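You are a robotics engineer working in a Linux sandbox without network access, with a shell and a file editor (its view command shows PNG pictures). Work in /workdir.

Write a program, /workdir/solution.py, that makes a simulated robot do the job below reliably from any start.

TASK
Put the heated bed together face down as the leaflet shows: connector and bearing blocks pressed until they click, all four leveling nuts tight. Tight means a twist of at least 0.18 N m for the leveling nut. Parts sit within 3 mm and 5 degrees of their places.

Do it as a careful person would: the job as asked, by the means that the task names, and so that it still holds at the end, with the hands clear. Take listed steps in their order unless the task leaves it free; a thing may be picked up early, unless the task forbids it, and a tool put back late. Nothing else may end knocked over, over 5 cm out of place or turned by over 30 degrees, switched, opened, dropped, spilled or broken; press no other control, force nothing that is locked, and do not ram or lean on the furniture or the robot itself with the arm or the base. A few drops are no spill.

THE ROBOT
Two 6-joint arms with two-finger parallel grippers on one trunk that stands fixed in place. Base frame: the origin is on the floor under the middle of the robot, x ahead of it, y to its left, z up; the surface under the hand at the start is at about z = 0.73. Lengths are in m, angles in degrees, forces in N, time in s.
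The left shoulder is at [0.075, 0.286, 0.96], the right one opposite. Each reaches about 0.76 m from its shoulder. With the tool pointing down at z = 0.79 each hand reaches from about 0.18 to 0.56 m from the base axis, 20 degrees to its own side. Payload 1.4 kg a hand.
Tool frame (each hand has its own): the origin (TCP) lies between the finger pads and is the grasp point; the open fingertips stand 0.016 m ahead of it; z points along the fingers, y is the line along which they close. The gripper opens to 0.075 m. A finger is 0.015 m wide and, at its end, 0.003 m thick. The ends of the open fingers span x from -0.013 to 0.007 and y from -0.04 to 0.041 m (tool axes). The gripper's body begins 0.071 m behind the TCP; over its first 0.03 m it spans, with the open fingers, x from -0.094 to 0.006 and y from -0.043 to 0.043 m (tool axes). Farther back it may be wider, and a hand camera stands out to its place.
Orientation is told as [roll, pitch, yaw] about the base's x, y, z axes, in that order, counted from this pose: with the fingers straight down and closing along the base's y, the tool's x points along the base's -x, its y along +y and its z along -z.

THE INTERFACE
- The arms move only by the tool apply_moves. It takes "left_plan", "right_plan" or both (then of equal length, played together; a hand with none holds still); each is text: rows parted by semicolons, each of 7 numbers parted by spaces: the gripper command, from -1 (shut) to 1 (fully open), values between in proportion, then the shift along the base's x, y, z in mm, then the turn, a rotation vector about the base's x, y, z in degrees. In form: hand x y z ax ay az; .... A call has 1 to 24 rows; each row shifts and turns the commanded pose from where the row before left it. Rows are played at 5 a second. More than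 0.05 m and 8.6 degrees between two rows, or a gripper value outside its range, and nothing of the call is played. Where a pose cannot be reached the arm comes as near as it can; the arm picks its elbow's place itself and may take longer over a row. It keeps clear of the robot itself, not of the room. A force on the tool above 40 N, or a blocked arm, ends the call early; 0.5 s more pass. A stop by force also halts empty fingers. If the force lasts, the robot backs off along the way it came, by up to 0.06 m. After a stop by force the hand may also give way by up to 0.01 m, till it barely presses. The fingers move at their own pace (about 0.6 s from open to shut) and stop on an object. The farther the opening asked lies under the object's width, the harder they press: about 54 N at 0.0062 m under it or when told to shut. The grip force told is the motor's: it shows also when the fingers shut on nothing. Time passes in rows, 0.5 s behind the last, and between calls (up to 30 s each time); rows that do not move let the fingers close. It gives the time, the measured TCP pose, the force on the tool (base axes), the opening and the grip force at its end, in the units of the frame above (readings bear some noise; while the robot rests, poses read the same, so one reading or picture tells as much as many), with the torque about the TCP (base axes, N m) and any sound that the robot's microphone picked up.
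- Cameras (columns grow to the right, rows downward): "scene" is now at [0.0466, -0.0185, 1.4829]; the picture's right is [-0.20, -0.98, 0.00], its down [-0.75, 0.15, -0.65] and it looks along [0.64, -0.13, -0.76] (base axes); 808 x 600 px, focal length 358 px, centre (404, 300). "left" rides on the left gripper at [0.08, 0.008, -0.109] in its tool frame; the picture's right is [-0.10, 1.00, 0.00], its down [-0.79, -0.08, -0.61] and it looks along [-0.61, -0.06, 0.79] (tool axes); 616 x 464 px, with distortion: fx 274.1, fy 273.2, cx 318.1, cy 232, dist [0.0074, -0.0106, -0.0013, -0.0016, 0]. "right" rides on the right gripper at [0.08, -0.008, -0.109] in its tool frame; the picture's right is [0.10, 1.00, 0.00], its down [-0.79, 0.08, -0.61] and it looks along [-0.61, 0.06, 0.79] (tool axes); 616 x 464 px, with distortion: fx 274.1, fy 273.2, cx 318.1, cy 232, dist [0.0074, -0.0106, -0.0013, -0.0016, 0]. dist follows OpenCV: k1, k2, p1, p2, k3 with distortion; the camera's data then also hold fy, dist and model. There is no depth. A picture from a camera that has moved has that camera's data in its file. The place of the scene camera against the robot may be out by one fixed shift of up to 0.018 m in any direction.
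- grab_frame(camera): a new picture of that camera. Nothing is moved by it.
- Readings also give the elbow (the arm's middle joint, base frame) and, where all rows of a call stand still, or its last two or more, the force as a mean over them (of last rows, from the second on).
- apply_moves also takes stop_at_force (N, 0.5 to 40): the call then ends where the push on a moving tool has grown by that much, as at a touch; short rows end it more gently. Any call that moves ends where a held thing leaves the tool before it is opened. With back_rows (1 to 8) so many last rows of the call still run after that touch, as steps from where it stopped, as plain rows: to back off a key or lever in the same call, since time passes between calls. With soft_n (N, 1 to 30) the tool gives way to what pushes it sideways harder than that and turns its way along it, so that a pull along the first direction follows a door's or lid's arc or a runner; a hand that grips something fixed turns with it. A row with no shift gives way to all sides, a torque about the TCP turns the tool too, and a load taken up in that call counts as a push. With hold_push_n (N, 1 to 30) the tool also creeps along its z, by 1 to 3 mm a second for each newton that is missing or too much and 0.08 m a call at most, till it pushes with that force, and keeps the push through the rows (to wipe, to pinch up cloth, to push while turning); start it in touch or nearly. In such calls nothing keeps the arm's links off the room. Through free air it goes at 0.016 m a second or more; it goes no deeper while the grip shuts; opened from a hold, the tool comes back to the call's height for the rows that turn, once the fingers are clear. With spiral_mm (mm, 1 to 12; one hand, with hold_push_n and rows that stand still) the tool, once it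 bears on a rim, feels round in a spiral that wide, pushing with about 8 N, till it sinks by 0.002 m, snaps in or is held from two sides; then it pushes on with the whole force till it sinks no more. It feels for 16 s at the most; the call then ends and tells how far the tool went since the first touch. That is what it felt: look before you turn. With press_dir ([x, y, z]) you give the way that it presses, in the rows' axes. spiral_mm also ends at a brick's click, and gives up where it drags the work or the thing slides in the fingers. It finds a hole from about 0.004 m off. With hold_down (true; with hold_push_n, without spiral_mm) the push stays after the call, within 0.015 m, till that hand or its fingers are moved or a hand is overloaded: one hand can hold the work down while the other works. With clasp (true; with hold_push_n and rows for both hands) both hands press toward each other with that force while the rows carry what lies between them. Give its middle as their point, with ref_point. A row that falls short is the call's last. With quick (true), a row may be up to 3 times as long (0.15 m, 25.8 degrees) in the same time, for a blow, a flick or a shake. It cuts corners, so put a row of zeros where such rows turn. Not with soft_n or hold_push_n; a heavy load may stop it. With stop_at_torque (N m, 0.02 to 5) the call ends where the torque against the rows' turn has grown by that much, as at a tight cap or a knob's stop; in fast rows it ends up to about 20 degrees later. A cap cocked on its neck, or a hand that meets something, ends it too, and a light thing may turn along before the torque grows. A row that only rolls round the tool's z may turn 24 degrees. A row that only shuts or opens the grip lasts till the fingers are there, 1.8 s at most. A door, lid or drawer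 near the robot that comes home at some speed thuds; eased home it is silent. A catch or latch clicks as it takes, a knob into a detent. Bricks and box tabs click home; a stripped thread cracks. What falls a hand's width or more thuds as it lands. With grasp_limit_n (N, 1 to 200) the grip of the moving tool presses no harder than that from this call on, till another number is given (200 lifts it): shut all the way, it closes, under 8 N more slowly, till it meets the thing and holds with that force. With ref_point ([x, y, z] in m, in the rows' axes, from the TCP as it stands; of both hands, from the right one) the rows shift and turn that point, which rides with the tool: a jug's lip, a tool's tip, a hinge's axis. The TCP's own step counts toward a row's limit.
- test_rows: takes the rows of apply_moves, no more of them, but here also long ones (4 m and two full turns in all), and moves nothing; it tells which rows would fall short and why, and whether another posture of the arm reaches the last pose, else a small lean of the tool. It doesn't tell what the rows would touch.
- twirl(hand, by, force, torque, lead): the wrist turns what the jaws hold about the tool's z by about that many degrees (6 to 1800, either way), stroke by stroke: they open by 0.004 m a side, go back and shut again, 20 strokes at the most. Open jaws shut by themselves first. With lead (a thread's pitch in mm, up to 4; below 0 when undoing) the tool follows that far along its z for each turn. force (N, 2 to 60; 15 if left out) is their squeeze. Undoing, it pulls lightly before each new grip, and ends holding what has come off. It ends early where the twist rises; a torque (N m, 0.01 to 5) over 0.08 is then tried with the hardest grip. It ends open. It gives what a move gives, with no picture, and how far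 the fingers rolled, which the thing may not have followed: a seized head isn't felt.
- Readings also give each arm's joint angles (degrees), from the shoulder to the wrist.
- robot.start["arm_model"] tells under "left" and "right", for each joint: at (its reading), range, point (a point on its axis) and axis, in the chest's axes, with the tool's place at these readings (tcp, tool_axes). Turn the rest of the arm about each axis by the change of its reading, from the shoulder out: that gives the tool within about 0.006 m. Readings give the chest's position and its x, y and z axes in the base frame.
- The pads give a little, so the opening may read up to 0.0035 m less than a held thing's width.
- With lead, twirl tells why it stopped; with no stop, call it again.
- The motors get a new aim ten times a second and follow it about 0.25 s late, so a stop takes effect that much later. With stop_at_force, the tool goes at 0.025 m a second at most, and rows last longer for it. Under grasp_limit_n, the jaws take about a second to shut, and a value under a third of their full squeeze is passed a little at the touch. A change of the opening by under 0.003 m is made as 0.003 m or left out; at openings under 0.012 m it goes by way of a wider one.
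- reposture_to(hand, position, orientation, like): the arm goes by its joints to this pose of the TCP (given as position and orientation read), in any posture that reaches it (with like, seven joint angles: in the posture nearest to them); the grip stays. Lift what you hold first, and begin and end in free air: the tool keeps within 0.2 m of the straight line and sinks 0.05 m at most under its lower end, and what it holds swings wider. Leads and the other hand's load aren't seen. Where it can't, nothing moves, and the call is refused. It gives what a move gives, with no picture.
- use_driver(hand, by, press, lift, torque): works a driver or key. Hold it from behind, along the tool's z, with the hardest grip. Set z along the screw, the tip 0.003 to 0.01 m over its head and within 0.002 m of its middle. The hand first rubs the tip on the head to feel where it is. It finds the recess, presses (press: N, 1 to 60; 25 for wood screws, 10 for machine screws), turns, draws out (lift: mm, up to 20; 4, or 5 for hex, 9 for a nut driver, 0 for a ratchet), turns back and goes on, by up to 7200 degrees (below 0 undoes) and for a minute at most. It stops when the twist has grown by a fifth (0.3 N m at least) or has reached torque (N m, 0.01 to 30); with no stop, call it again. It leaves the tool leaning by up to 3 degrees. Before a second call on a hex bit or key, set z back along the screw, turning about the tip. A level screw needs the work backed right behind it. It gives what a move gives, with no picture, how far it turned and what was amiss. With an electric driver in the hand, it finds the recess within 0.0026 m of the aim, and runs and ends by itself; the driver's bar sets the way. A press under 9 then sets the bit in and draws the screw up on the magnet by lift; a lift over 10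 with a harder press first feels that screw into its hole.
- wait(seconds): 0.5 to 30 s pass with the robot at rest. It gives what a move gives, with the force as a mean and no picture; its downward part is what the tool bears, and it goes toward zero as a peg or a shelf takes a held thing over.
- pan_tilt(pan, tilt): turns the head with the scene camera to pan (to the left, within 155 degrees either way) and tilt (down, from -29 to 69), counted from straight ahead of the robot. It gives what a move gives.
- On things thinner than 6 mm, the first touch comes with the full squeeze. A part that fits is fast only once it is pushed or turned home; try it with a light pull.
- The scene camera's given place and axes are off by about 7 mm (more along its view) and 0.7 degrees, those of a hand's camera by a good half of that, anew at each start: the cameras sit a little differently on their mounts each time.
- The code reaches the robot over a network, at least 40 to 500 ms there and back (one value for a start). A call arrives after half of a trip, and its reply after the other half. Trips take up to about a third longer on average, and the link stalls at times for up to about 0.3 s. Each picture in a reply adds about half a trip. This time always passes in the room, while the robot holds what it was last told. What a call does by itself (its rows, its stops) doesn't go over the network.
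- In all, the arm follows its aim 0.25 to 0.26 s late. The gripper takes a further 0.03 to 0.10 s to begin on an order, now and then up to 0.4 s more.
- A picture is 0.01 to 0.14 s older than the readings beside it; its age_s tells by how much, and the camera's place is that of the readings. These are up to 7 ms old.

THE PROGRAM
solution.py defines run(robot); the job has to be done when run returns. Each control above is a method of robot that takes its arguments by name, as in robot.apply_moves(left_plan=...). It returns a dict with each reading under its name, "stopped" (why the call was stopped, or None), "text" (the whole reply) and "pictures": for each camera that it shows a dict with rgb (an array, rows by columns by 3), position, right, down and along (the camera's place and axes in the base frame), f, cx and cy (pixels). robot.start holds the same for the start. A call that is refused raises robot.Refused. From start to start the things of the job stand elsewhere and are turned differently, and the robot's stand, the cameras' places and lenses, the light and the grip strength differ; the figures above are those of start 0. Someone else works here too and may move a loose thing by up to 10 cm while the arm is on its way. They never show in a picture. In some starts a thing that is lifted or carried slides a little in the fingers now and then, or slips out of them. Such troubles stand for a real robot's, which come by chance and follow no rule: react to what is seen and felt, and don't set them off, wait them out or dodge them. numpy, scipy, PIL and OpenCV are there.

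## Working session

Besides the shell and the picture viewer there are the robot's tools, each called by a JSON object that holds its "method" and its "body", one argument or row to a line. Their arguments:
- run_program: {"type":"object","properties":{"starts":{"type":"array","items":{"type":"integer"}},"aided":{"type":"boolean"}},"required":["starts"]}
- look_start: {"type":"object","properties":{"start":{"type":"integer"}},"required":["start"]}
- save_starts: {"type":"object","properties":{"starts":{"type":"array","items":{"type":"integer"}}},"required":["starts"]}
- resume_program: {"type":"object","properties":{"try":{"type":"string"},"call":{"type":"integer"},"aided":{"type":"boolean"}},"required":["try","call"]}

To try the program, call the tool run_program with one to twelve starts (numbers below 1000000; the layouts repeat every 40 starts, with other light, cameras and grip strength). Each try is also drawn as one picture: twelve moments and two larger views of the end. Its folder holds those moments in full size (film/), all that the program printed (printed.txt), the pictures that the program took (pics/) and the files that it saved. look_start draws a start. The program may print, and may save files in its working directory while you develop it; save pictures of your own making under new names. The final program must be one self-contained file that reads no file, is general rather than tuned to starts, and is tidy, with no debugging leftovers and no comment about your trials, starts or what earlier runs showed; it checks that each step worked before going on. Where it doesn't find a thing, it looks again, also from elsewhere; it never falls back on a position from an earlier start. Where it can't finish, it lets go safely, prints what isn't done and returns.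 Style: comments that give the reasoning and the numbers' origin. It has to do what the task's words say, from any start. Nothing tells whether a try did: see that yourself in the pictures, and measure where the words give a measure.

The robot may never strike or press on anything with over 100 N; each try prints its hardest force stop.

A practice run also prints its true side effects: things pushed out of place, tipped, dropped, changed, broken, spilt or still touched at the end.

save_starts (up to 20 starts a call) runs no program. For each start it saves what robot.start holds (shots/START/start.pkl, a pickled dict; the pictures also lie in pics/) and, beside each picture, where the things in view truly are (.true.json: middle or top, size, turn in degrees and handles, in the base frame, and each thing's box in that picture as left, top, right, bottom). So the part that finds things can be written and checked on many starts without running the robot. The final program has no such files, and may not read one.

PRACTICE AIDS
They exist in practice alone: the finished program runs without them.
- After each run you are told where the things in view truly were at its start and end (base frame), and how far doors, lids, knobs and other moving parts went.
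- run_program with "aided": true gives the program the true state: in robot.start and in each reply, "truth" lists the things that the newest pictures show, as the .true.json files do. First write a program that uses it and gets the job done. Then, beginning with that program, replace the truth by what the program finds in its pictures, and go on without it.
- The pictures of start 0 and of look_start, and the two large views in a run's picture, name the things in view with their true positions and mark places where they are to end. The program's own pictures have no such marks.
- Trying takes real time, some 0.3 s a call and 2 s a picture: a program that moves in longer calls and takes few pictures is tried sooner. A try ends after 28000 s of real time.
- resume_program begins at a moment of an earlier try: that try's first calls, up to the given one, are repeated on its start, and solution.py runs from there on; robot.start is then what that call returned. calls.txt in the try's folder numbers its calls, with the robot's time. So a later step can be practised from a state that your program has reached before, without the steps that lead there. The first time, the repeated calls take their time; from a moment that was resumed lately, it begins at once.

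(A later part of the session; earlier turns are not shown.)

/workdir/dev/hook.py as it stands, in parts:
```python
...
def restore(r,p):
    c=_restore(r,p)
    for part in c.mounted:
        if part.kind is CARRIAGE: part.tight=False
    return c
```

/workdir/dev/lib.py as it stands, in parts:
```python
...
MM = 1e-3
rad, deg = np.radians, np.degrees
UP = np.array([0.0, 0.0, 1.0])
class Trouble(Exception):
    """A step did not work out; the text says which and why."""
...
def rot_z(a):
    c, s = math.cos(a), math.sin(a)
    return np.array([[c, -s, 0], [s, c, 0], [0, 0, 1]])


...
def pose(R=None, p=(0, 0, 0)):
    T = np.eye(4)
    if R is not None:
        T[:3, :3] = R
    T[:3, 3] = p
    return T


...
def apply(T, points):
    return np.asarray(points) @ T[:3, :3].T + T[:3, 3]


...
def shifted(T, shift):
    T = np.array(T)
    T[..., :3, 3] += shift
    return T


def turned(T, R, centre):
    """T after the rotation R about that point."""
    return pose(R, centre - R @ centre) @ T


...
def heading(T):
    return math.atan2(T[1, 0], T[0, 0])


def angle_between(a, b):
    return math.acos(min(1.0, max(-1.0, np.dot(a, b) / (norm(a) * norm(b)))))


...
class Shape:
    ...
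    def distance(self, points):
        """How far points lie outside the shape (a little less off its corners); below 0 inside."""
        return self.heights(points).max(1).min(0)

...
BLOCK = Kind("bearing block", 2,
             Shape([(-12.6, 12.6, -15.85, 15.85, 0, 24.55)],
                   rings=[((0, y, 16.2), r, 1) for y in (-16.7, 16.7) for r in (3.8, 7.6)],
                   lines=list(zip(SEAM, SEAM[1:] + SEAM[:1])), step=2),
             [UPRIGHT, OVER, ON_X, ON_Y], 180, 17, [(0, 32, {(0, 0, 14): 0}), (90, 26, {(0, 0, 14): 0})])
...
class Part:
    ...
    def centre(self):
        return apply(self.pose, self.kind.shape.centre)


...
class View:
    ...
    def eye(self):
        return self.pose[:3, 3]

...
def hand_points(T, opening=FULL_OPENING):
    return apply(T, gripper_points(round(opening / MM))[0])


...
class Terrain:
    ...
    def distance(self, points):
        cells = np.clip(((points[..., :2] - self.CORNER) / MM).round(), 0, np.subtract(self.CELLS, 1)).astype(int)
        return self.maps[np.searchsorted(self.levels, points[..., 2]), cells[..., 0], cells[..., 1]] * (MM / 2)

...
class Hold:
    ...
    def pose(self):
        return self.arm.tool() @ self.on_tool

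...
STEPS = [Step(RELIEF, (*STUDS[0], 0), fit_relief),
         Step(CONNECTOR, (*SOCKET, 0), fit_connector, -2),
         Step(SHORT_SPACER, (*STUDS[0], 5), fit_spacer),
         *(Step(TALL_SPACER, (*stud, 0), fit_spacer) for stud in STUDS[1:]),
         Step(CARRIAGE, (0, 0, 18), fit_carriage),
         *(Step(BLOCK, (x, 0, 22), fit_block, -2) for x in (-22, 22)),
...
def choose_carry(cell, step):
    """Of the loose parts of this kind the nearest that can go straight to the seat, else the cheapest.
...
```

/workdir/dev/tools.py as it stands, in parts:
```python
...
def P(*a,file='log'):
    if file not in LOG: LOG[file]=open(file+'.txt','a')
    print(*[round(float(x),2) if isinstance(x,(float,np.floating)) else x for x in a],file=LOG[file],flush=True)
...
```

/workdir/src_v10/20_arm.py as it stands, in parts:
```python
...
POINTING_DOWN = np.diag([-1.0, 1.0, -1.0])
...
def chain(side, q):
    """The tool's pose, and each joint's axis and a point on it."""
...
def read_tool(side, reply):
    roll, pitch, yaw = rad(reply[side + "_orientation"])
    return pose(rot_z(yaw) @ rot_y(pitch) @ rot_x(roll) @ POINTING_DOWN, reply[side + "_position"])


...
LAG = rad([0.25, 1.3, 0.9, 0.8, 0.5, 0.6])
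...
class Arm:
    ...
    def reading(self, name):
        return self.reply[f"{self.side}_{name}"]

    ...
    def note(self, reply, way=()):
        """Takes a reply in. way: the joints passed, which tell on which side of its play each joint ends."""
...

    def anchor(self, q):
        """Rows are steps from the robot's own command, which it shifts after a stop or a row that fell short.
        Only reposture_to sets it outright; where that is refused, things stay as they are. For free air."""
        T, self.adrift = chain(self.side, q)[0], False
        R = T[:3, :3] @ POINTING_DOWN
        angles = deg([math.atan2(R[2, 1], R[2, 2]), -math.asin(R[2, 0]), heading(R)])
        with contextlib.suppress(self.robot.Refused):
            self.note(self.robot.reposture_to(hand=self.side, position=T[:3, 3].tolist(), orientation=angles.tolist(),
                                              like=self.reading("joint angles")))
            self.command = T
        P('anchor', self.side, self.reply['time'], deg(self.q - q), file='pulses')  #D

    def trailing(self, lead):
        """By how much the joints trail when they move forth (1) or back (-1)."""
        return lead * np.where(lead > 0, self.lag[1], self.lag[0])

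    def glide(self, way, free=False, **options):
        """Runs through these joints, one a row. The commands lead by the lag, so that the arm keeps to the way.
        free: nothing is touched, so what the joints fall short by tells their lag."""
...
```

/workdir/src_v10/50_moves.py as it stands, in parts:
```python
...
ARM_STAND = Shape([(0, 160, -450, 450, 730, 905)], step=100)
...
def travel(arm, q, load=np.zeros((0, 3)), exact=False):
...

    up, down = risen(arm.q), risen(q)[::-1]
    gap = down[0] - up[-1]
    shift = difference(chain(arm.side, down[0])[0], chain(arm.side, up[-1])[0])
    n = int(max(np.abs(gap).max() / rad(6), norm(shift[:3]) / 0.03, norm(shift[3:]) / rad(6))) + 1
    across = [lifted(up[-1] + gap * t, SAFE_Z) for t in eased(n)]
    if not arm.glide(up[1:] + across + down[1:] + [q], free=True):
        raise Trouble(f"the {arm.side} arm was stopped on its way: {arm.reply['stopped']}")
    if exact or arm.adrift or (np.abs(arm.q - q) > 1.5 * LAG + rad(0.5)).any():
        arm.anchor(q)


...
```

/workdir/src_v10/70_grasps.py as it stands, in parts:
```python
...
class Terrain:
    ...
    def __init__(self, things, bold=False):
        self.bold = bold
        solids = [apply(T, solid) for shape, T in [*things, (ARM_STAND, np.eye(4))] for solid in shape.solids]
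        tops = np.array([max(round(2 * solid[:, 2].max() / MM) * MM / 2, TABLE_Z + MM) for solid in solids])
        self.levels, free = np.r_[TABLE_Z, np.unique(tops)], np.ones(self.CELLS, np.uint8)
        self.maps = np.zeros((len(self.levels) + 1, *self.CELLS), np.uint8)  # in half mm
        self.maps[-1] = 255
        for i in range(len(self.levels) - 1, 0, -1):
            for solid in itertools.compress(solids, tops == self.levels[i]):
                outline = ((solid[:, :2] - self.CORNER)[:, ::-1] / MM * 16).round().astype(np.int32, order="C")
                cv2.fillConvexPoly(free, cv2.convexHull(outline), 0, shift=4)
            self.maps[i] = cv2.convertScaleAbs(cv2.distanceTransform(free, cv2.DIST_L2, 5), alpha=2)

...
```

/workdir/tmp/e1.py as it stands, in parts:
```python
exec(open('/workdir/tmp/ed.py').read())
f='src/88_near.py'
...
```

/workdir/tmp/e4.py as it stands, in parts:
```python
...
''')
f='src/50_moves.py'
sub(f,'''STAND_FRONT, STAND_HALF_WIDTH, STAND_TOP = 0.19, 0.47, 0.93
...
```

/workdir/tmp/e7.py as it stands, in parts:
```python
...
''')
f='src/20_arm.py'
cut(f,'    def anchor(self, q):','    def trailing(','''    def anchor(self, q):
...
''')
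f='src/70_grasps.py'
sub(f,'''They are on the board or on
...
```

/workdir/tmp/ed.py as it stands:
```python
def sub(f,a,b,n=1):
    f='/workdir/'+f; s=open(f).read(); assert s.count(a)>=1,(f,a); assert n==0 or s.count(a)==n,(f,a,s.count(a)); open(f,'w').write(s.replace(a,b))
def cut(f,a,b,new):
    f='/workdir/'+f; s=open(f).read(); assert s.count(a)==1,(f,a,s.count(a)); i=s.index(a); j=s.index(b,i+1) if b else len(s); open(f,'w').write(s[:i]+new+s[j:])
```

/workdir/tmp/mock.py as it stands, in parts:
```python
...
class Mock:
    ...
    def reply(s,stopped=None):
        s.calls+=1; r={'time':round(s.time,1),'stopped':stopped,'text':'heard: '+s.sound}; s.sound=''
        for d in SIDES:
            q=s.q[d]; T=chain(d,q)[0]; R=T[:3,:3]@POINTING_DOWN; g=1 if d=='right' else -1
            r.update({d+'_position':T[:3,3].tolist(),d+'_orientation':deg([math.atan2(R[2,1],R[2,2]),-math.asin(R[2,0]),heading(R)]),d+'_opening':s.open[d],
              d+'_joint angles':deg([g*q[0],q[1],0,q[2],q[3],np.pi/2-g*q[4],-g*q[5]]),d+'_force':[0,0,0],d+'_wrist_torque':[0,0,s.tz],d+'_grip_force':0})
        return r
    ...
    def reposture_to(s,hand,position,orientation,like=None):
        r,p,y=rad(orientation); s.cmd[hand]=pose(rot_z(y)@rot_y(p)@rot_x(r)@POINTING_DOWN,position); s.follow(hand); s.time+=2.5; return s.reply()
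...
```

```bash
cd /workdir; grep -n -B6 -A6 "97.5" runs/040_start97/pulses.txt | cut -c1-160 | head -40; grep -n "TROUBLE" runs/040_start97/log.txt | cut -c1-220; grep -n -B3 -A8 "9.5" runs/041_start85/pulses.txt | grep -A8 -B3 anchor | cut -c1-160 | tail -16
```

```text
1:anchor left 182.1 [ 4.9  3.9 -1.5  0.4  0.3 97.5]
2-anchor left 185.9 [ 0.2 -1.1  0.9 -0.7 -1.7  3. ]
3-anchor right 266.3 [-0.   1.4 -0.4  0.7  0.2 -0.3]
4-anchor right 303.9 [ 0.1 -0.3  0.1 -0.   0.2 -0.1]
5-aim 0 [ 1.3 -0.8  0.  -0.  -0.1  0. ] h 0.07 step [  0.   0.   0.   0. -51.  29.]
6-  did [  8.  -8.  -1. -11. -65.  32.]
7-aim 1 [-0.1 -0.6  0.   0.3  0.4 -0.4] h 1.2 step [ 0. 17.  0.  0.  0.  0.]
--
531-aim 0 [ 1.6  1.8  0.   1.8 -0.5 -0.3] h 3.85 step [  0.  59.   0. -56.  23.   0.]
532-  did [  0.  82.   2. -48.  21.  -1.]
533-aim 1 [ 0.3  0.4  0.   1.4 -0.3 -0.3] h -1.75 step [  0. -24.   0.   0.   0.   0.]
534-  did [  8. -32.  -3.  10.   8.  -7.]
535-aim 2 [ 1.1 -0.   0.   1.4 -0.4 -0.3] h 0.13 step [0. 0. 0. 0. 0. 0.]
536-aim 0 [-0.4  0.5  0.   1.4 -0.4 -0.3] h 0.12 step [0. 0. 0. 0. 0. 0.]
537:anchor right 1997.5 [ 0.1  0.4 -0.  -0.   0.1 -0.2]
538-aim 0 [ 3.6 -1.2  0.   0.1 -0.6 -0.3] h -0.89 step [  0.   0.   0. -93. -47.   0.]
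539-  did [   6.   -0.   -4. -104.  -51.   -7.]
540-aim 1 [-0.5 -0.2  0.   0.5  0.3 -0.2] h -0.22 step [0. 0. 0. 0. 0. 0.]
541-aim 0 [0.3 0.2 0.  0.5 0.3 0.2] h -0.3 step [0. 0. 0. 0. 0. 0.]
542-anchor right 2012.7 [ 0.   0.1 -0.2  0.   0.2  0.1]
543-aim 0 [ 0.9  5.3  0.   1.6 -1.3 -0.5] h 17.76 step [   0.  158.    0. -111.   74.  -47.]
--
332-aim 2 [-0.5  0.5  0.  -0.5  0.2  0. ] h 3.6 step [ 0.  0.  0.  0. 24. 21.]
333-  did [ 2. -0.  0.  1. 13. 13.]
334-aim 3 [-0.2  0.1  0.  -0.6  0.1 -0.2] h 3.59 step [0. 0. 0. 0. 0. 0.]
335:anchor right 1024.4 [ 0.1 -9.5 -1.8 12.3 -0.  -0.2]
336-aim 0 [-0.8 -2.   0.  -0.3 -1.   0.1] h -0.0 step [-58.   0.   0.   0. -17. 138.]
337-  did [ -44. -772. -281. 1106.   -1.   79.]
338-anchor right 1027.1 [-0.1  0.   0.   0.2 -0.  -0.5]
339:aim 1 [ 38.9 -15.8   0.   -7.5 -19.5   0.3] h 33.96 step [ -47. 1789. -548. -290.  -14. -109.]
340-  did [ -7.  78. -60. -45.  -5.  -2.]
341-aim 2 [ 33.2 -13.4   0.   -7.  -18.1   0.4] h 33.12 step [ -30. 1612. -452. -257.  -11.  -86.]
342-  did [ -9. 132. -46. -67.   3. -26.]
343-aim 3 [ 27.5 -11.1   0.   -6.4 -16.7   0.7] h 30.56 step [   0. 1350. -364. -220.  -29.  -54.]
344-  did [  3.  87. -74. -40. -11.  -1.]
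345-aim 0 [ 26.4 -10.4   0.   -6.7 -17.7   0.7] h 34.55 step [   0. 1490. -340. -218.  -19.  -52.]
346-  did [ 14. 112. -80. -31.  -6. -18.]
```

```bash
cd /workdir; grep -n -B8 -A5 reposture runs/040_start97/calls.txt | head -30 | cut -c1-170; head -12 runs/040_start97/log.txt | cut -c1-200; grep -n " 97\.\| -97\." runs/040_start97/glides.txt | head; sed -n 20,30p runs/040_start97/glides.txt | cut -c1-200
```

```text
72-72 167.9 s apply_moves
73-73 168.2 s grab_frame
74-74 173.1 s apply_moves
75-75 173.4 s grab_frame
76-76 176.8 s apply_moves
77-77 177.1 s grab_frame
78-78 180.2 s apply_moves
79-79 181.2 s apply_moves
80:80 182.1 s reposture_to
81-81 182.4 s grab_frame
82-82 184.6 s apply_moves
83:83 185.9 s reposture_to
84-84 186.2 s grab_frame
85-85 191.2 s apply_moves
86-86 191.5 s grab_frame
87-87 194.5 s apply_moves
88-88 194.8 s grab_frame
--
108-108 241.8 s grab_frame
109-109 246.4 s apply_moves
110-110 246.7 s grab_frame
111-111 256.1 s apply_moves
112-112 256.3 s grab_frame
113-113 260.7 s apply_moves
114-114 261.0 s grab_frame
115-115 265.2 s apply_moves
116:116 266.3 s reposture_to
117-117 266.5 s grab_frame
118-118 271.7 s apply_moves
119-119 271.9 s grab_frame
spots strain relief [(0.68, 408, 182)]
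examine strain relief False 0.85 [407.5 182.5 752. ] [416.3 181.1 748.5] tilt 0.0 #63 TRUE-mine [ 0.9 -0.2 -0.5] tilt 0 yaw -1
spots connector [(0.91, 603, -565), (0.9, 370, 52), (0.42, 553, 442)]
examine connector False 0.25 [ 602.5 -565.   740. ] [ 592.3 -571.3  740. ] tilt 0.0 #68 TRUE-mine [-227.4  621.4    8. ] tilt 90 yaw 79
examine connector True 0.23 [ 602.5 -565.   740. ] [ 582.4 -567.8  742.6] tilt 24.11 #70 TRUE-mine [-217.4  618.     5.4] tilt 90 yaw 70
examine connector False 0.83 [370.   52.5 752. ] [371.2  51.  748. ] tilt 90.0 #75 TRUE-mine [-0.2  1.2 -0. ] tilt 90 yaw 0
spots short spacer [(0.74, 253, 257), (0.11, 510, 542), (0.09, 465, 597)]
TEXT #80 182.1 reposture_to ["stopped (left hand): the arm was blocked (arm near the robot's body); the commanded pose is now the measured one"]
examine short spacer False 0.98 [252.5 257.5 740. ] [252.  264.6 736.5] tilt 0.0 #81 TRUE-mine [ 1.   1.7 -0.5] tilt 0 yaw 0
spots tall spacer [(0.89, 363, 132), (0.8, 300, 315), (0.8, 355, 257), (0.72, 475, 575), (0.61, 440, 485)]
examine tall spacer False 0.61 [362.5 132.5 752. ] [364.5 129.5 751. ] tilt 0.0 #86 TRUE-mine [-1.7  3.5 -0. ] tilt 0 yaw -0
examine tall spacer False 0.97 [300. 315. 740.] [299.7 316.7 739. ] tilt 0.0 #91 TRUE-mine [ 1.   0.1 -0. ] tilt 0 yaw -0
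41:glide left True True [ 4.9  3.9  1.5  0.3  0.4 97.4] [  -7.4   -0.5    2.7   -1.1   -1.1 -141.9]
glide right True True [-0.1  0.7  0.1 -0.1  0.1 -0. ] [ 27.   -6.7   8.4  -9.7 -47.3  -3.4]
glide right True True [ 0.1  0.1 -0.1 -0.   0.2  0.1] [-37.  -19.9  48.7 -50.8  53.7  -0. ]
glide right True True [ 0.1  0.   0.1 -0.4 -0.2 -0.3] [  0.  -24.2   4.   54.5   0.   13.3]
glide left True True [ 0.  -0.   0.   0.3 -0.5 -0. ] [-61.1  13.2  -8.2 -13.   -0.7  10.2]
glide left True True [ 0.1  0.4  0.4  0.2 -0.1 -0.7] [ -0.  -12.4  15.7  -3.6   0.7   0.2]
glide left True True [-0.2 -0.   0.1  0.  -0.1  0. ] [-13.7  22.3 -26.3 -12.5  -0.5  -0.2]
glide left True True [-0.1 -0.  -0.2  0.1 -0.2 -0.2] [ -0.  -22.4  18.1  28.4   1.  -10.6]
glide right True True [ 0.1 -0.4 -0.1 -0.2 -0.5  0.2] [ -0.   12.4  -7.9 -13.3   1.5 -12. ]
glide right True True [-0.  -0.4 -0.4 -0.2 -0.1  0.1] [-38.6  -1.5   2.7   7.2  -1.4   0.4]
glide right True True [ 0.  -0.3 -0.7  0.2 -0.4 -0.2] [ 13.   25.  -37.5  -4.1   0.7  -0.6]
glide right True True [ 0.2 -0.1  0.2 -0.4 -0.1  0.1] [-38.1 -36.2  43.4   9.5  -1.5  12. ]
```

```bash
cd /workdir; cat tmp/ed.py; python3 - <<'E'
exec(open('tmp/ed.py').read())
cut('src/20_arm.py','    def anchor(self, q):','    def trailing(self, lead):','''    def anchor(self, q):
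        """Rows are steps from the robot's own command, which it shifts after a stop or a row that fell short.
        Only reposture_to sets it outright. For free air. False if the robot, keeping clear of itself, does not
        let the arm get there; friction alone leaves a joint 2 degrees off at most."""
        T, self.adrift = chain(self.side, q)[0], False
        R = T[:3, :3] @ POINTING_DOWN
        angles = deg([math.atan2(R[2, 1], R[2, 2]), -math.asin(R[2, 0]), heading(R)])
        with contextlib.suppress(self.robot.Refused):
            self.note(self.robot.reposture_to(hand=self.side, position=T[:3, 3].tolist(), orientation=angles.tolist(),
                                              like=self.reading("joint angles")))
            self.command = T
        there = np.abs(self.q - q).max() < rad(4)
        if self.reply["stopped"] or not there:
            self.command = read_tool(self.side, self.reply)
        P('anchor', self.side, self.reply['time'], deg(self.q - q), file='pulses')  #D
        return there

''')
sub('src/50_moves.py','''    if exact or arm.adrift or (np.abs(arm.q - q) > 1.5 * LAG + rad(0.5)).any():
        arm.anchor(q)
''','''    if (exact or arm.adrift or (np.abs(arm.q - q) > 1.5 * LAG + rad(0.5)).any()) and not arm.anchor(q):
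        arm.anchor(arm.q)
        if exact:
            raise Trouble(f"the {arm.side} hand would come too near the robot")
''')
sub('src/70_grasps.py','''        solids = [apply(T, solid) for shape, T in [*things, (ARM_STAND, np.eye(4))] for solid in shape.solids]
''','''        stand = ARM_STAND, pose(p=(8 * MM, 0, 0))  # the robot keeps its hands further off itself than they need be
        solids = [apply(T, solid) for shape, T in [*things, stand] for solid in shape.solids]
''')
E
sed -n 1,30p src/70_grasps.py; grep -n "anchor(" src/*.py
```

```text
def sub(f,a,b,n=1):
    f='/workdir/'+f; s=open(f).read(); assert s.count(a)>=1,(f,a); assert n==0 or s.count(a)==n,(f,a,s.count(a)); open(f,'w').write(s.replace(a,b))
def cut(f,a,b,new):
    f='/workdir/'+f; s=open(f).read(); assert s.count(a)==1,(f,a,s.count(a)); i=s.index(a); j=s.index(b,i+1) if b else len(s); open(f,'w').write(s[:i]+new+s[j:])


# ---------------------------------------------------------------------------
# Choosing how to hold a part. One grip has to suit both where it lies and where
# it goes; if none does, the part is set down in between, the other way up, turned,
# or where the other arm can take it.
# ---------------------------------------------------------------------------

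class Terrain:
    """What stands on the table, as maps with cells of 1 mm: for each height, how far it is to the nearest thing
    that reaches higher. Things count as solid right down, so where the hand has room it can also come and go
    straight from above. things: (shape, pose). bold: the hand keeps only a third of its usual distance."""

    CORNER, CELLS = np.array([0.05, -0.65]), (850, 1300)

    def __init__(self, things, bold=False):
        self.bold = bold
        stand = ARM_STAND, pose(p=(8 * MM, 0, 0))  # the robot keeps its hands further off itself than they need be
        solids = [apply(T, solid) for shape, T in [*things, stand] for solid in shape.solids]
        tops = np.array([max(round(2 * solid[:, 2].max() / MM) * MM / 2, TABLE_Z + MM) for solid in solids])
        self.levels, free = np.r_[TABLE_Z, np.unique(tops)], np.ones(self.CELLS, np.uint8)
        self.maps = np.zeros((len(self.levels) + 1, *self.CELLS), np.uint8)  # in half mm
        self.maps[-1] = 255
        for i in range(len(self.levels) - 1, 0, -1):
            for solid in itertools.compress(solids, tops == self.levels[i]):
                outline = ((solid[:, :2] - self.CORNER)[:, ::-1] / MM * 16).round().astype(np.int32, order="C")
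                cv2.fillConvexPoly(free, cv2.convexHull(outline), 0, shift=4)
            self.maps[i] = cv2.convertScaleAbs(cv2.distanceTransform(free, cv2.DIST_L2, 5), alpha=2)

    def distance(self, points):
src/20_arm.py:202:    def anchor(self, q):
src/20_arm.py:247:            self.anchor(self.q)
src/50_moves.py:88:    if (exact or arm.adrift or (np.abs(arm.q - q) > 1.5 * LAG + rad(0.5)).any()) and not arm.anchor(q):
src/50_moves.py:89:        arm.anchor(arm.q)
src/80_fitting.py:29:        arm.anchor(arm.q)
src/85_nuts.py:95:        arm.anchor(arm.q)  # long turns leave the robot's command a few tenths of a mm off each time
```

```bash
cd /workdir; grep -n "=====\|TROUBLE" runs/041_start85/log.txt | tail -14 | cut -c1-250; cat > tmp/t85.py <<'E'
exec(open('/workdir/tmp/rl.py').read())
cell=restore(None,'/workdir/runs/041_start85/c08_599.pkl')
for p in cell.loose: print(p.kind.name,(p.centre*1e3).round(),deg(heading(p.pose)).round(), deg(angle_between(p.pose[:3,2],UP)).round())
step=STEPS[8]
part=[p for p in cell.loose if p.kind is BLOCK][0]
T0=part.pose.copy()
for x in (0.23,0.214,0.2,0.19,0.18):
  for yaw in (0,30,60):
    part.pose=turned(T0,rot_z(rad(yaw)),apply(T0,BLOCK.shape.centre)); part.pose=shifted(part.pose,(x-part.centre[0],0,0))
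    try:
        p,c=choose_carry(cell,step); T=c.start@c.tool
        pts=hand_points(T,c.width+0.014)
        print(x,yaw,p.kind.name,c.final,round(c.cost,1),c.bold,c.arm.side,'tilt',deg(angle_between(T[:3,2],-UP)).round(),'stand',(ARM_STAND.distance(pts).min()*1e3).round(),(ARM_STAND.distance(pts+0.03*UP).min()*1e3).round())
    except Trouble as e: print(x,yaw,e)
E
OMP_NUM_THREADS=1 timeout 550 python3 -u tmp/t85.py
```

```text
158:===== 799.7 tall spacer final cost 1.18 right from [259.1  18.9 739. ] 0.0 to [ 383.2 -171.7  748.8] 0.0 tilts 12.0 12.0 [-1.9  0.  20.8] 16.0 [ 23.  30. 118.  20.   1.   6.]
174:===== 842.7 tall spacer final cost 8.55 right from [283.9 -17.9 739. ] 0.0 to [382.6 -61.1 748.8] 0.0 tilts 0.0 0.0 [ 0.   0.  25.5] 16.0 [43. 46. 90. 44. -1. 47.]
195:===== 790.8 carriage final cost 1.87 left from [507.4 113.1 756. ] 0.01 to [ 437.5 -115.4  766.8] 0.0 tilts 30.01 30.0 [-4.5  0.  10.8] 44.0 [-43.  64.  56.  41. -23. -41.]
215:===== 960.1 bearing block final cost 0.91 right from [ 550.1 -314.6  754.3] 0.0 to [436.7 -94.6 768.8] 0.0 tilts 18.0 18.0 [-0.  -2.8 22.6] 26.0 [ 31.  38.  99.  27.  -9. -30.]
237:===== 1016.4 bearing block final cost 4.77 right from [ 214.6 -258.   742.3] 0.0 to [ 437.1 -138.4  768.8] 0.0 tilts 24.0 24.0 [ 3.7  0.  22.2] 32.0 [   9.   39.  107.   30.   23. -100.]
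241:TROUBLE the fingers did not get hold of the bearing block 1095.5 assemble do mount take
253:TROUBLE no grip brings the bearing block to its place 1163.1 assemble do mount choose_carry
258:TROUBLE no grip brings the bearing block to its place 1215.0 assemble do mount choose_carry
263:TROUBLE no grip brings the bearing block to its place 1255.3 assemble do mount choose_carry
268:TROUBLE no grip brings the bearing block to its place 1296.4 assemble do mount choose_carry
273:TROUBLE no grip brings the bearing block to its place 1338.7 assemble do mount choose_carry
278:TROUBLE no grip brings the bearing block to its place 1382.1 assemble do mount choose_carry
283:TROUBLE no grip brings the bearing block to its place 1423.5 assemble do mount choose_carry
288:TROUBLE no grip brings the bearing block to its place 1464.1 assemble do mount choose_carry
leveling nut [ 346. -399.  748.] 1.0 0.0
leveling nut [ 550. -403.  748.] 0.0 0.0
leveling nut [ 497. -287.  748.] -0.0 0.0
leveling nut [ 276. -173.  740.] -2.0 20.0
bearing block [ 215. -258.  742.] 102.0 0.0
0.23 0 bearing block True 3.2 False right tilt 12.0 stand 24.0 24.0
0.23 30 bearing block True 5.3 False right tilt 30.0 stand 32.0 35.0
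0.23 60 bearing block False 4.7 False right tilt 24.0 stand 31.0 33.0
0.214 0 bearing block False 6.2 False right tilt 30.0 stand 20.0 25.0
0.214 30 bearing block True 10.3 True right tilt 30.0 stand 15.0 18.0
0.214 60 bearing block True 7.3 False right tilt 30.0 stand 19.0 24.0
0.2 0 bearing block False 11.8 True right tilt 36.0 stand 25.0 26.0
0.2 30 bearing block False 12.5 True right tilt 36.0 stand 15.0 15.0
0.2 60 bearing block False 11.8 True right tilt 36.0 stand 23.0 24.0
0.19 0 bearing block False 12.5 True right tilt 36.0 stand 15.0 15.0
0.19 30 no grip brings the bearing block to its place
0.19 60 bearing block False 14.2 True right tilt 36.0 stand 14.0 14.0
0.18 0 no grip brings the bearing block to its place
0.18 30 no grip brings the bearing block to its place
0.18 60 no grip brings the bearing block to its place
```

```bash
cd /workdir; export OMP_NUM_THREADS=1; (timeout 560 python3 -u tmp/mock.py 28 5 > tmp/mk1.txt 2>&1 &) ; timeout 560 python3 -u tmp/mock.py 19 30 > tmp/mk2.txt 2>&1; sleep 5; cat tmp/mk1.txt tmp/mk2.txt | grep -v "HIT\|LIMIT" | cut -c1-420; grep -c HIT tmp/mk1.txt tmp/mk2.txt; grep -h "TROUBLE\||" tmp/mk1.txt tmp/mk2.txt | rev | cut -c1-200 | rev
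```

```text
28 aside:shor11 
5 aside:tall10 DRAG <0.8 at [422. -97.] carr [0.2 0.1]> reli~l5 relir2 conn~l11 conn~r8 connr2 shorl2 tallr1 tallr1 talll1 carrl1 blocr1 bloc~r6 blocr1 nutr1 [r17/170] nutl3 [r12/180] nutr1 [r17/170] nutr1 [r12/180] | 2679s calls 1245 pics 284 cpu 49
19 aside:leve3 aside:tall11 
30 aside:bear2 DRAG <0.7 at [414. -45.] carr [0.1 1.3]> reli~r15 
tmp/mk1.txt:1
tmp/mk2.txt:6bash: rev: command not found
bash: rev: command not found
```

```bash
cd /workdir; cat src/17_camera.py src/30_plate.py
```

```text
# ---------------------------------------------------------------------------
# Pictures.
# ---------------------------------------------------------------------------

def sample(image, pixels, smooth=cv2.INTER_LINEAR):
    """The image's values at an array of pixels of any shape."""
    flat = np.asarray(pixels, np.float32).reshape(-1, 2)
    padded = np.resize(flat, (len(flat) // 1024 + 1, 1024, 2)) if len(flat) > 1024 else flat[None]
    if not len(flat):
        return np.zeros(np.shape(pixels)[:-1] + image.shape[2:], image.dtype)
    values = cv2.remap(image, padded, None, smooth, borderMode=cv2.BORDER_REPLICATE)
    return values.reshape((-1,) + image.shape[2:])[:len(flat)].reshape(np.shape(pixels)[:-1] + image.shape[2:])


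def blurred(image, sigma):
    return cv2.GaussianBlur(image, (0, 0), sigma)


def ramp(value, zero, one):
    return np.clip((value - zero) / (one - zero), 0, 1)


class View:
    """A picture, its lens, and the camera's pose (x right, y down, z along the view)."""

    def __init__(self, picture):
        self.picture = np.asarray(picture["rgb"], np.uint8)
        self.focal = np.array([picture["f"], picture.get("fy", picture["f"])])
        self.centre = np.array([picture["cx"], picture["cy"]]) - 0.5  # pixel 0 is centred on 0.5 there
        self.distortion = picture.get("dist", (0, 0, 0, 0, 0))
        u, _, v = np.linalg.svd(np.array([picture["right"], picture["down"], picture["along"]]).T)
        self.pose = pose(u @ v, picture["position"])
        self.free = np.zeros(self.picture.shape[:2], np.uint8)  # 1 where neither border nor finger is
        self.free[3:-3, 3:-3] = 1
        self.hand = None  # of a hand camera: the tool's pose in its axes

    @property
    @functools.lru_cache(3)  # keeping these for every picture would take a great deal of memory
    def rgb(self):
        return self.picture.astype(np.float32)

    @property
    def eye(self):
        return self.pose[:3, 3]

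    @property
    def tool(self):
        return self.pose @ self.hand

    def lens(self, local):
        """Pixels of points given in the camera's axes. Points far off to the side stay outside the picture."""
        depth = np.maximum(local[..., 2], 1e-4)
        x, y = np.clip(local[..., 0] / depth, -1.7, 1.7), np.clip(local[..., 1] / depth, -1.7, 1.7)
        k1, k2, p1, p2, k3 = self.distortion
        rr = x * x + y * y
        k = 1 + rr * (k1 + rr * (k2 + rr * k3))
        return np.stack([x * k + 2 * p1 * x * y + p2 * (rr + 2 * x * x),
                         y * k + 2 * p2 * x * y + p1 * (rr + 2 * y * y)], -1) * self.focal + self.centre

    def project(self, points):
        return self.lens((np.asarray(points) - self.eye) @ self.pose[:3, :3])

    def shows(self, pixels):
        return sample(self.free, pixels, cv2.INTER_NEAREST) > 0

    def pixel_size(self, point):
        return norm(point - self.eye) / self.focal[0]

    def cover(self, points, margin):
        """Marks the outline of a convex solid, with a margin in pixels, as hiding what is behind it."""
        hull = cv2.convexHull(self.project(points).round().astype(np.int32))
        cv2.fillConvexPoly(self.free, hull, 0)
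        cv2.polylines(self.free, [hull], True, 0, 2 * margin + 1)

    def greenness(self):
        """About 0.2 on the board, 0 or less on all that is not green. A colour cast trades red against blue,
        so it is their sum that counts."""
        r, g, b = cv2.split(np.log(blurred(self.rgb, 0.8) + 10))
        return np.minimum((2 * g - r - b) / 3, np.minimum(g - r, g - b + 0.1))

    @property
    @functools.lru_cache(3)
    def colours(self):
        """log(red / green), log(blue / green) and log(brightness), each less the board's own, which takes
        out the colour cast and the exposure. Grey comes to lie at 0.45, 0.22."""
        r, g, b = cv2.split(np.log(blurred(self.rgb, 0.7) + 5))
        channels, board = (r - g, b - g, np.maximum(np.maximum(r, g), b)), self.greenness() > 0.12
        if board.sum() < 500:
            return channels[0] + 0.45, channels[1] + 0.22, channels[2] - math.log(120)
        # The cutting mat is darker and less red than the board, hence a little above the median.
        return [c - np.float32(np.percentile(c[board][::7], share)) for c, share in zip(channels, (60, 55, 60))]

    def brass(self):
        red, blue, _ = self.colours
        return ramp(blue + 0.15 * red, 0.1, -0.2) * ramp(red, 0.3, 0.5)

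    def tint(self, kind, shade=0.0):
        """For each pixel, 0 to 1: how far it has this kind's colour. shade: what white counts that is in the shade."""
        red, blue, light = self.colours
        if kind is RELIEF:
            return ramp(blue - 0.3 * red, 0.3, 0.6)
        if kind is SHORT_SPACER:
            return ramp(red, 0.85, 1.3) * ramp(blue + 0.15 * red, -0.2, 0.1)
        if kind is TALL_SPACER:
            return ramp(red, 0.45, 0.75) * ramp(blue + 0.15 * red, -0.08, -0.35)
        if kind is BLOCK:
            return ramp(blue - 0.15 * red, -0.1, -0.22) * ramp(red, 0.35, 0.15)
        grey = ramp(red, 0.15, 0.32) * ramp(red, 1.0, 0.75) * ramp(blue, 0.6, 0.42)
        if kind is NUT:
            return grey * ramp(light, 0.25, -0.25)
        if kind is CARRIAGE:
            return grey * ramp(light, -0.6, -0.3)
        return grey * ramp(blue, -0.05, 0.08) * np.maximum(ramp(light, 0.0, 0.4), shade * ramp(light, -1.2, -0.8))


# ---------------------------------------------------------------------------
# The plate as a gauge. Its bright rim is a square of known size, so each picture
# of it tells where the camera is. A Kalman filter learns from that both where the
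# plate lies and by how much each arm's readings are off.
# ---------------------------------------------------------------------------

RIM_HALF = 74 * MM  # to the middle of the bright line, which is 2 mm wide
RIM_OUT = np.repeat([rot_z(k * np.pi / 2)[:, 0] for k in range(4)], 48, axis=0)
RIM_ALONG = np.cross(UP, RIM_OUT)
RIM = RIM_OUT * RIM_HALF + RIM_ALONG * np.tile(np.linspace(-70, 70, 48), 4)[:, None] * MM
INSIDE, OUTSIDE = (RIM - 5 * MM * RIM_OUT)[2::4], (RIM + 7 * MM * RIM_OUT - 6 * MM * UP)[2::4]
# What the arm's model leaves unexplained in a camera's pose.
POSE_NOISE = np.diag([(0.2 * MM) ** 2] * 3 + [rad(0.08) ** 2] * 3)


def plate_contrast(view, poses, sigma, counted=slice(None)):
    """For poses of the plate in the camera's axes: how far it is colourless inside and board or table outside,
    at the counted ones of the OUTSIDE points."""
    green, value = view.greenness(), view.rgb.max(2)
    board = ramp(green, 0.05, 0.15)
    level = np.median(value[green > 0.15]) if (green > 0.15).any() else 100.0
    ground = blurred(np.maximum(board, ramp(value / level, 1.0, 1.3)).astype(np.float32), sigma)
    points = np.vstack([INSIDE[counted], OUTSIDE[counted]])
    pixels = view.lens(apply_all(poses, points))
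    (inner, outer), seen = np.hsplit(sample(ground, pixels), 2), np.hsplit(view.shows(pixels), 2)
    return ((outer - inner) * (seen[0] & seen[1])).sum(1) / len(OUTSIDE)


def search_plate(view):
    """The plate's pose, but for quarter turns, from a picture of the whole table; and how clearly it shows."""
    def best(xs, ys, turns):
        poses = np.array([pose(rot_z(turn), (x, y, PLATE_Z)) for turn in turns for x in xs for y in ys])
        scores = plate_contrast(view, inverse(view.pose) @ poses, 1.5)
        return poses[scores.argmax()], scores.max()

    T, _ = best(np.arange(0.25, 0.78, 0.01), np.arange(-0.4, 0.4, 0.01), rad(np.arange(0, 90, 10)))
    near = np.arange(-5, 6) * 2 * MM
    return best(T[0, 3] + near, T[1, 3] + near, heading(T) + rad(np.arange(-8, 9, 2)))


def socket_side(view, T):
    """A score for each quarter turn of T: the white lettering lies opposite the white socket."""
    x, y = np.meshgrid(np.arange(-28, 28.1, 1.0), np.arange(50, 66, 1.0))
    strip = np.stack([x, y, 0 * x], -1).reshape(-1, 3) * MM
    ends = np.abs(strip[:, 0]) > 18 * MM
    white, scores = view.rgb.min(2), []
    for k in range(4):
        turned = T @ pose(rot_z(k * np.pi / 2))
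        socket = sample(white, view.project(apply(turned, strip + 6 * MM * UP)))
        letters = sample(white, view.project(apply(turned, -strip)))
        scores.append(socket[~ends].mean() - socket[ends].mean() + letters[ends].mean())
    return np.array(scores)


def rim_points(view, T, reach, hidden):
    """Looks for the bright line within reach (pixels) of where T puts it: model points, pixels, normals."""
    pixels = view.lens(apply(T, RIM))
    normals = unit(view.lens(apply(T, RIM + MM * RIM_ALONG)) - pixels) @ [[0, -1], [1, 0]]
    across = ((view.lens(apply(T, RIM + MM * RIM_OUT)) - pixels) * normals).sum(1)
    normals *= np.sign(across)[:, None]
    s = np.arange(-reach - 7, reach + 7.01, 0.25)
    profiles = sample(view.rgb[..., ::2].min(2), pixels[:, None] + normals[:, None] * s[:, None], cv2.INTER_CUBIC)
    slope = np.gradient(cv2.GaussianBlur(profiles, (9, 1), 1.5), axis=1)
    half = np.round(np.clip(np.abs(across), 0.9, 5) * 4).astype(int)[:, None]
    middles, rows = np.flatnonzero(np.abs(s) <= reach), np.arange(len(RIM))[:, None]
    strength = np.minimum(slope[rows, middles - half], -1.5 * slope[rows, middles + half])
    middle, offset = middles[strength.argmax(1)][:, None], 0
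    for sign in (1, -1):  # the line's middle lies halfway between its rising and its falling flank
        window = middle - sign * half + np.arange(-3, 4)
        peak = window[rows, (sign * slope[rows, window]).argmax(1)[:, None]]
        a, b, c = (sign * slope[rows, peak + np.arange(-1, 2)]).T
        offset += (s[peak[:, 0]] + 0.25 * np.clip(0.5 * (a - c) / np.minimum(a - 2 * b + c, -1e-6), -1, 1)) / 2
    visible = view.shows(pixels) & ~hidden
    found = visible & (strength.max(1) > 1)
    return RIM[found], (pixels + normals * offset[:, None])[found], normals[found], visible.sum()


def fit_pose(expected, doubt, step, groups, sigma, rounds=3):
    """Robust Gauss-Newton for the small motion of a thing from its expected pose, with covariance doubt.
    groups: (view, camera from outer axes, model points, pixels, normals). Gives motion, covariance, residuals."""
    prior = np.linalg.inv(doubt)
    for _ in range(rounds):
        T, rows, gaps = moved(expected, step), [], []
        for view, into, points, pixels, normals in groups:
            arms = points @ T[:3, :3].T
            local = apply(into, arms + T[:3, 3])
            gaps.append(((view.lens(local) - pixels) * normals).sum(1))
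            n = normals * view.focal / local[:, 2:]
            pull = np.c_[n, -(n * local[:, :2]).sum(1) / local[:, 2]] @ into[:3, :3]
            rows.append(np.hstack([pull, np.cross(arms, pull)]))
        J, gaps = np.vstack(rows), np.concatenate(gaps)
        weights = (0.7 * sigma * (1 + (gaps / sigma) ** 2)) ** -2
        covariance = np.linalg.inv(J.T @ (J * weights[:, None]) + prior)
        step = step - covariance @ (J.T @ (weights * gaps) + prior @ step)
    return step, covariance, gaps


def covered(points, eye, covers):
    """Which points lie behind one of the covers, which are (shape, pose)."""
    hidden = np.zeros(len(points), bool)
    for shape, place in covers:
        hidden |= shape.hides(apply(inverse(place), points), apply(inverse(place), eye), 1.5 * MM)
    return hidden


def rim_hidden(T, covers):
    """The rim points that are covered or that the camera sees at under 15 degrees, where they glare.
    T: the plate in the camera's axes."""
    eye = inverse(T)[:3, 3]
    return covered(RIM, eye, covers) | (unit(eye - RIM)[:, 2] < math.sin(rad(15)))


class PlateFit:
    """Finds the plate in a picture, as a motion from its expected pose in the camera's axes. A carriage that is in
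    place hides much of the rim but is as good a gauge itself; carriage is its pose on the plate, or None."""

    def __init__(self, view, expected, covers, carriage):
        self.view, self.expected, self.covers, self.carriage = view, expected, covers, carriage
        self.sight = carriage is not None and Sight(view, CARRIAGE, [c for c in covers if c[0] is not CARRIAGE.shape])

    @contextlib.contextmanager
    def posed(self, step):
        """For the while, the picture's pose is one in the plate's axes."""
        before, self.view.pose = self.view.pose, inverse(moved(self.expected, step))
        yield
        self.view.pose = before

    def carriage_match(self, poses, sigma):
        """For poses of the plate: how well the carriage's edges run along edges in the picture, blurred by sigma."""
        with self.posed(np.zeros(6)):
            points, _, normals, _ = (a[::2] for a in self.sight.edges(self.carriage))
        # Directions are doubled, so that an edge counts the same from either side.
        slopes = self.sight.slopes[0] + 1j * self.sight.slopes[1]
        edges = (slopes ** 2).sum(2) / ((np.abs(slopes) ** 2).sum(2) + 40)
        pixels = self.view.lens(apply_all(poses, apply(self.carriage, points)))
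        found = sample(blurred(np.dstack([edges.real, edges.imag]), sigma), pixels) @ (1, 1j)
        return ((found / (normals @ (1, 1j)) ** 2).real * self.view.shows(pixels)).sum(1) / (len(points) + 10)

    def draw(self, doubt):
        """Where the plate is too uncertain to look for a thin line: draws poses, and narrows down on the best."""
        random, step, spread = np.random.default_rng(0), np.zeros(6), doubt
        counted = ~covered(OUTSIDE, inverse(self.expected)[:3, 3], self.covers)
        for sigma in (8, 6, 4, 3, 2, 2):
            steps = step + random.normal(size=(1000, 6)) @ np.linalg.cholesky(spread * 2).T
            poses = np.array([moved(self.expected, s) for s in steps])
            scores = plate_contrast(self.view, poses, sigma, counted)
            if self.sight:
                scores += sigma / 2 * self.carriage_match(poses, sigma)
            elite = steps[np.argsort(0.002 * (steps @ np.linalg.inv(doubt) * steps).sum(1) - scores)[:25]]
            step, spread = elite.mean(0), np.cov(elite.T) + 0.02 * spread
        return step

    def fit(self, doubt, step, widest):
        """Fits the edges, beginning at that motion and looking that many pixels far. Gives the motion, its
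        covariance, and the numbers of edge points that agree and that should be visible."""
        view, expected = self.view, self.expected
        hidden = rim_hidden(moved(expected, step), self.covers)
        for reach, sigma in ((widest, 0.4 * widest), (0.6 * widest, 0.2 * widest), (3, 0.7), (2, 0.35)):
            *found, visible = rim_points(view, moved(expected, step), reach, hidden)
            groups = [(view, np.eye(4), *found)]
            if self.sight:  # its edges are less sharp, so every second point will do
                with self.posed(step):
                    points, pixels, normals = (a[::2] for a in self.sight.edge_points(self.carriage, reach)[2:])
                groups.append((view, np.eye(4), apply(self.carriage, points), pixels, normals))
                visible += len(points)
            step, covariance, gaps = fit_pose(expected, doubt, step, groups, sigma)
        agree = np.abs(gaps) < np.where(np.arange(len(gaps)) < len(found[0]), 0.5, 0.8)
        return step, covariance, agree.sum(), visible


class Gauge:
    """The filter. Its state: the errors of the left arm, of the right arm, and the plate's x, y and turn."""

    def __init__(self, arms, plate):
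        self.arms, self.plate = arms, plate
        self.forget()

    def forget(self):
        self.covariance = np.diag(np.r_[ARM_DOUBT, ARM_DOUBT, 0, 0, 0] ** 2)
        self.loosen(12 * MM, rad(3))

    @staticmethod
    def push(shift, turn):
        return np.diag(np.r_[np.zeros(60), shift, shift, turn] ** 2)

    def loosen(self, shift, turn):
        """The plate may have been moved by about that much."""
        self.covariance = self.covariance + self.push(shift, turn)

    def update(self, arm, view, covers=(), carriage=None, strained=False, at_plate=False):
        """Learns from a hand camera's picture and sets the picture's pose. Gives the number of edge points that
        were used: 0 if too few are in view, None if the plate is not where it should be.
        strained: the arm bears on something and is bent, so only the picture's pose is set.
        at_plate: the work is at the plate, which may therefore have been pushed."""
        def seen_from_camera(change):
            plate = moved(self.plate, np.array([change[-3], change[-2], 0, 0, 0, change[-1]]))
            return inverse(arm.camera(view.state, arm.errors + change[:30])) @ plate

        expected = seen_from_camera(np.zeros(33))
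        view.pose = self.plate @ inverse(expected)
        in_view = (view.shows(view.lens(apply(expected, RIM))) & ~rim_hidden(expected, covers)).sum()
        if carriage is not None:
            in_view += view.shows(view.lens(apply(expected @ carriage, CARRIAGE.shape.points))).sum() // 5
        if in_view < 30 or norm(expected[:3, 3]) > 0.5:
            return 0
        first = 30 * SIDES.index(arm.side)
        C = np.zeros((6, 63))
        C[:, np.r_[first:first + 30, 60:63]] = np.transpose(
            [difference(seen_from_camera(change), expected) for change in np.eye(33) * 1e-6]) / 1e-6
        lever = np.eye(6)  # the camera's own small turns show as shifts of the plate
        lever[:3, 3:] = np.cross(expected[:3, 3] - (0, 0, 0.13), np.eye(3))
        noise = lever @ POSE_NOISE @ lever.T * (60 if strained else 1)

        # Where the picture does not fit well, two more stories are tried, each at a price in edge points: the swing
        # joint, which no weight loads, has coasted across its play; or the plate has been pushed.
        stories, best = [(0, self.covariance, np.zeros(6))], (np.inf,)
        plate = PlateFit(view, expected, covers, carriage)
        if arm.calibrated and not strained:
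            stories.append((5, self.covariance, -C[:, first] * arm.errors[PLAY][0]))
        if at_plate:
            stories.append((7, self.covariance + self.push(5 * MM, rad(4)), np.zeros(6)))
        for price, prior, coast in stories:
            doubt = C @ prior @ C.T + noise + 2 * np.outer(coast, coast)
            blur = math.sqrt(np.trace(doubt[:3, :3])) * view.focal[0] / norm(expected[:3, 3])  # in pixels
            for drawn in (False, True)[:1 + (blur > 5)]:
                if best[0] > price + 8:
                    start = plate.draw(doubt) if drawn else np.zeros(6)
                    step, left, agree, visible = plate.fit(doubt, start, np.clip(4 * blur, 4, 10))
                    surprise = step @ np.linalg.solve(doubt, step)
                    P(arm.side, arm.reply['time'], 'S' * strained, carriage is not None, in_view, agree, visible, 'blur', blur, 'chi', surprise, mmdeg(step), price, 'drawn' * drawn, file='gauge')  #D
                    # Two of the four sides agree with any slide along them, so a jump has to have more.
                    share = 0.62 if max(norm(step[:3]) / (4 * MM), norm(step[3:]) / rad(3)) > 1 else 0.5
                    if agree >= max(share * visible, 15) and surprise < 90:
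                        cost = price + surprise / 3 + max(in_view, visible) - agree
                        best = min(best, (cost, prior, coast, doubt, step, left, agree), key=lambda b: b[0])
        if not np.isfinite(best[0]):
            return None
        _, prior, coast, doubt, step, left, agree = best
        if not strained:
            gain = prior @ C.T @ np.linalg.inv(doubt)
            change, covariance, slack = gain @ step, prior - gain @ (doubt - left) @ gain.T, view.state[2]
            self.covariance = (covariance + covariance.T) / 2
            for i, side in enumerate(SIDES):
                self.arms[side].errors += change[30 * i:30 * i + 30]
            slack[0] = np.clip(slack[0] + 2 * coast @ np.linalg.solve(doubt, step), -1, 1)
            self.plate = moved(self.plate, np.array([change[-3], change[-2], 0, 0, 0, change[-1]]))
        view.pose = self.plate @ inverse(moved(expected, step))
        return agree
```

```bash
cd /workdir; cat tmp/mk1.txt tmp/mk2.txt | cut -c1-330
```

```text
28 aside:shor11 
   HIT(-5 row 11/14 at [212.  263.8 776.6] ['take', 'take', 'hover_over']) DRAG <0.6 at [413. -24.] carr [0.1 1.3]> reli~l5 relil2 conn~l8 connr2 shorl1 tallr1 talll1 talll1 carrl1 blocr1 blocr1 nutl1 [l17/160] nutr1 [r12/180] nutr1 [r17/180] nutr1 [r17/180] | 2478s calls 1136 pics 253 cpu 37
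5 aside:tall10 DRAG <0.8 at [422. -97.] carr [0.2 0.1]> reli~l5 relir2 conn~l11 conn~r8 connr2 shorl2 tallr1 tallr1 talll1 carrl1 blocr1 bloc~r6 blocr1 nutr1 [r17/170] nutl3 [r12/180] nutr1 [r17/170] nutr1 [r12/180] | 2679s calls 1245 pics 284 cpu 49
19 aside:leve3 aside:tall11 
   HIT(-5 row 11/17 at [324.6 319.2 817. ] ['take', 'take', 'hover_over']) 
   HIT(-4 row 0/14 at [324.1 320.3 788.1] ['set_down', 'set_down', 'travel']) aside:conn11 
   HIT(-4 row 12/19 at [ 316.5 -219.3  819.1] ['take', 'take', 'hover_over']) 
   HIT(-2 row 0/18 at [ 317.3 -221.1  785.5] ['set_down', 'set_down', 'travel']) DRAG <0.3 at [422.  -1.] carr [ 0.1 40. ]> relil3 conn~r7 connr2 shorl2 talll1 talll1 tall~l11 tall~l7 tallr1 carrl1 blocl1 blocr3 nutr1 [r17/170] nutr1 [l17/170] nutr2 [l12/180] nutr1 [r17/180] | 2584s calls 1176 pics 259 cpu 56
30 aside:bear2 DRAG <0.7 at [414. -45.] carr [0.1 1.3]> reli~r15 
   HIT(-2 row 9/12 at [283.1 247.2 813.6] ['take', 'take', 'hover_over']) 
   HIT(-2 row 0/24 at [281.  247.7 793.3] ['set_down', 'set_down', 'travel']) relir2 conn~l8 connr2 shorl2 talll2 tallr1 talll1 carrl1 blocr1 blocr1 nutr2 [l17/150] nutr1 [r12/180] nutr1 [r17/180] nutr1 [l12/180] | 2464s calls 1117 pics 249 cpu 41
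```

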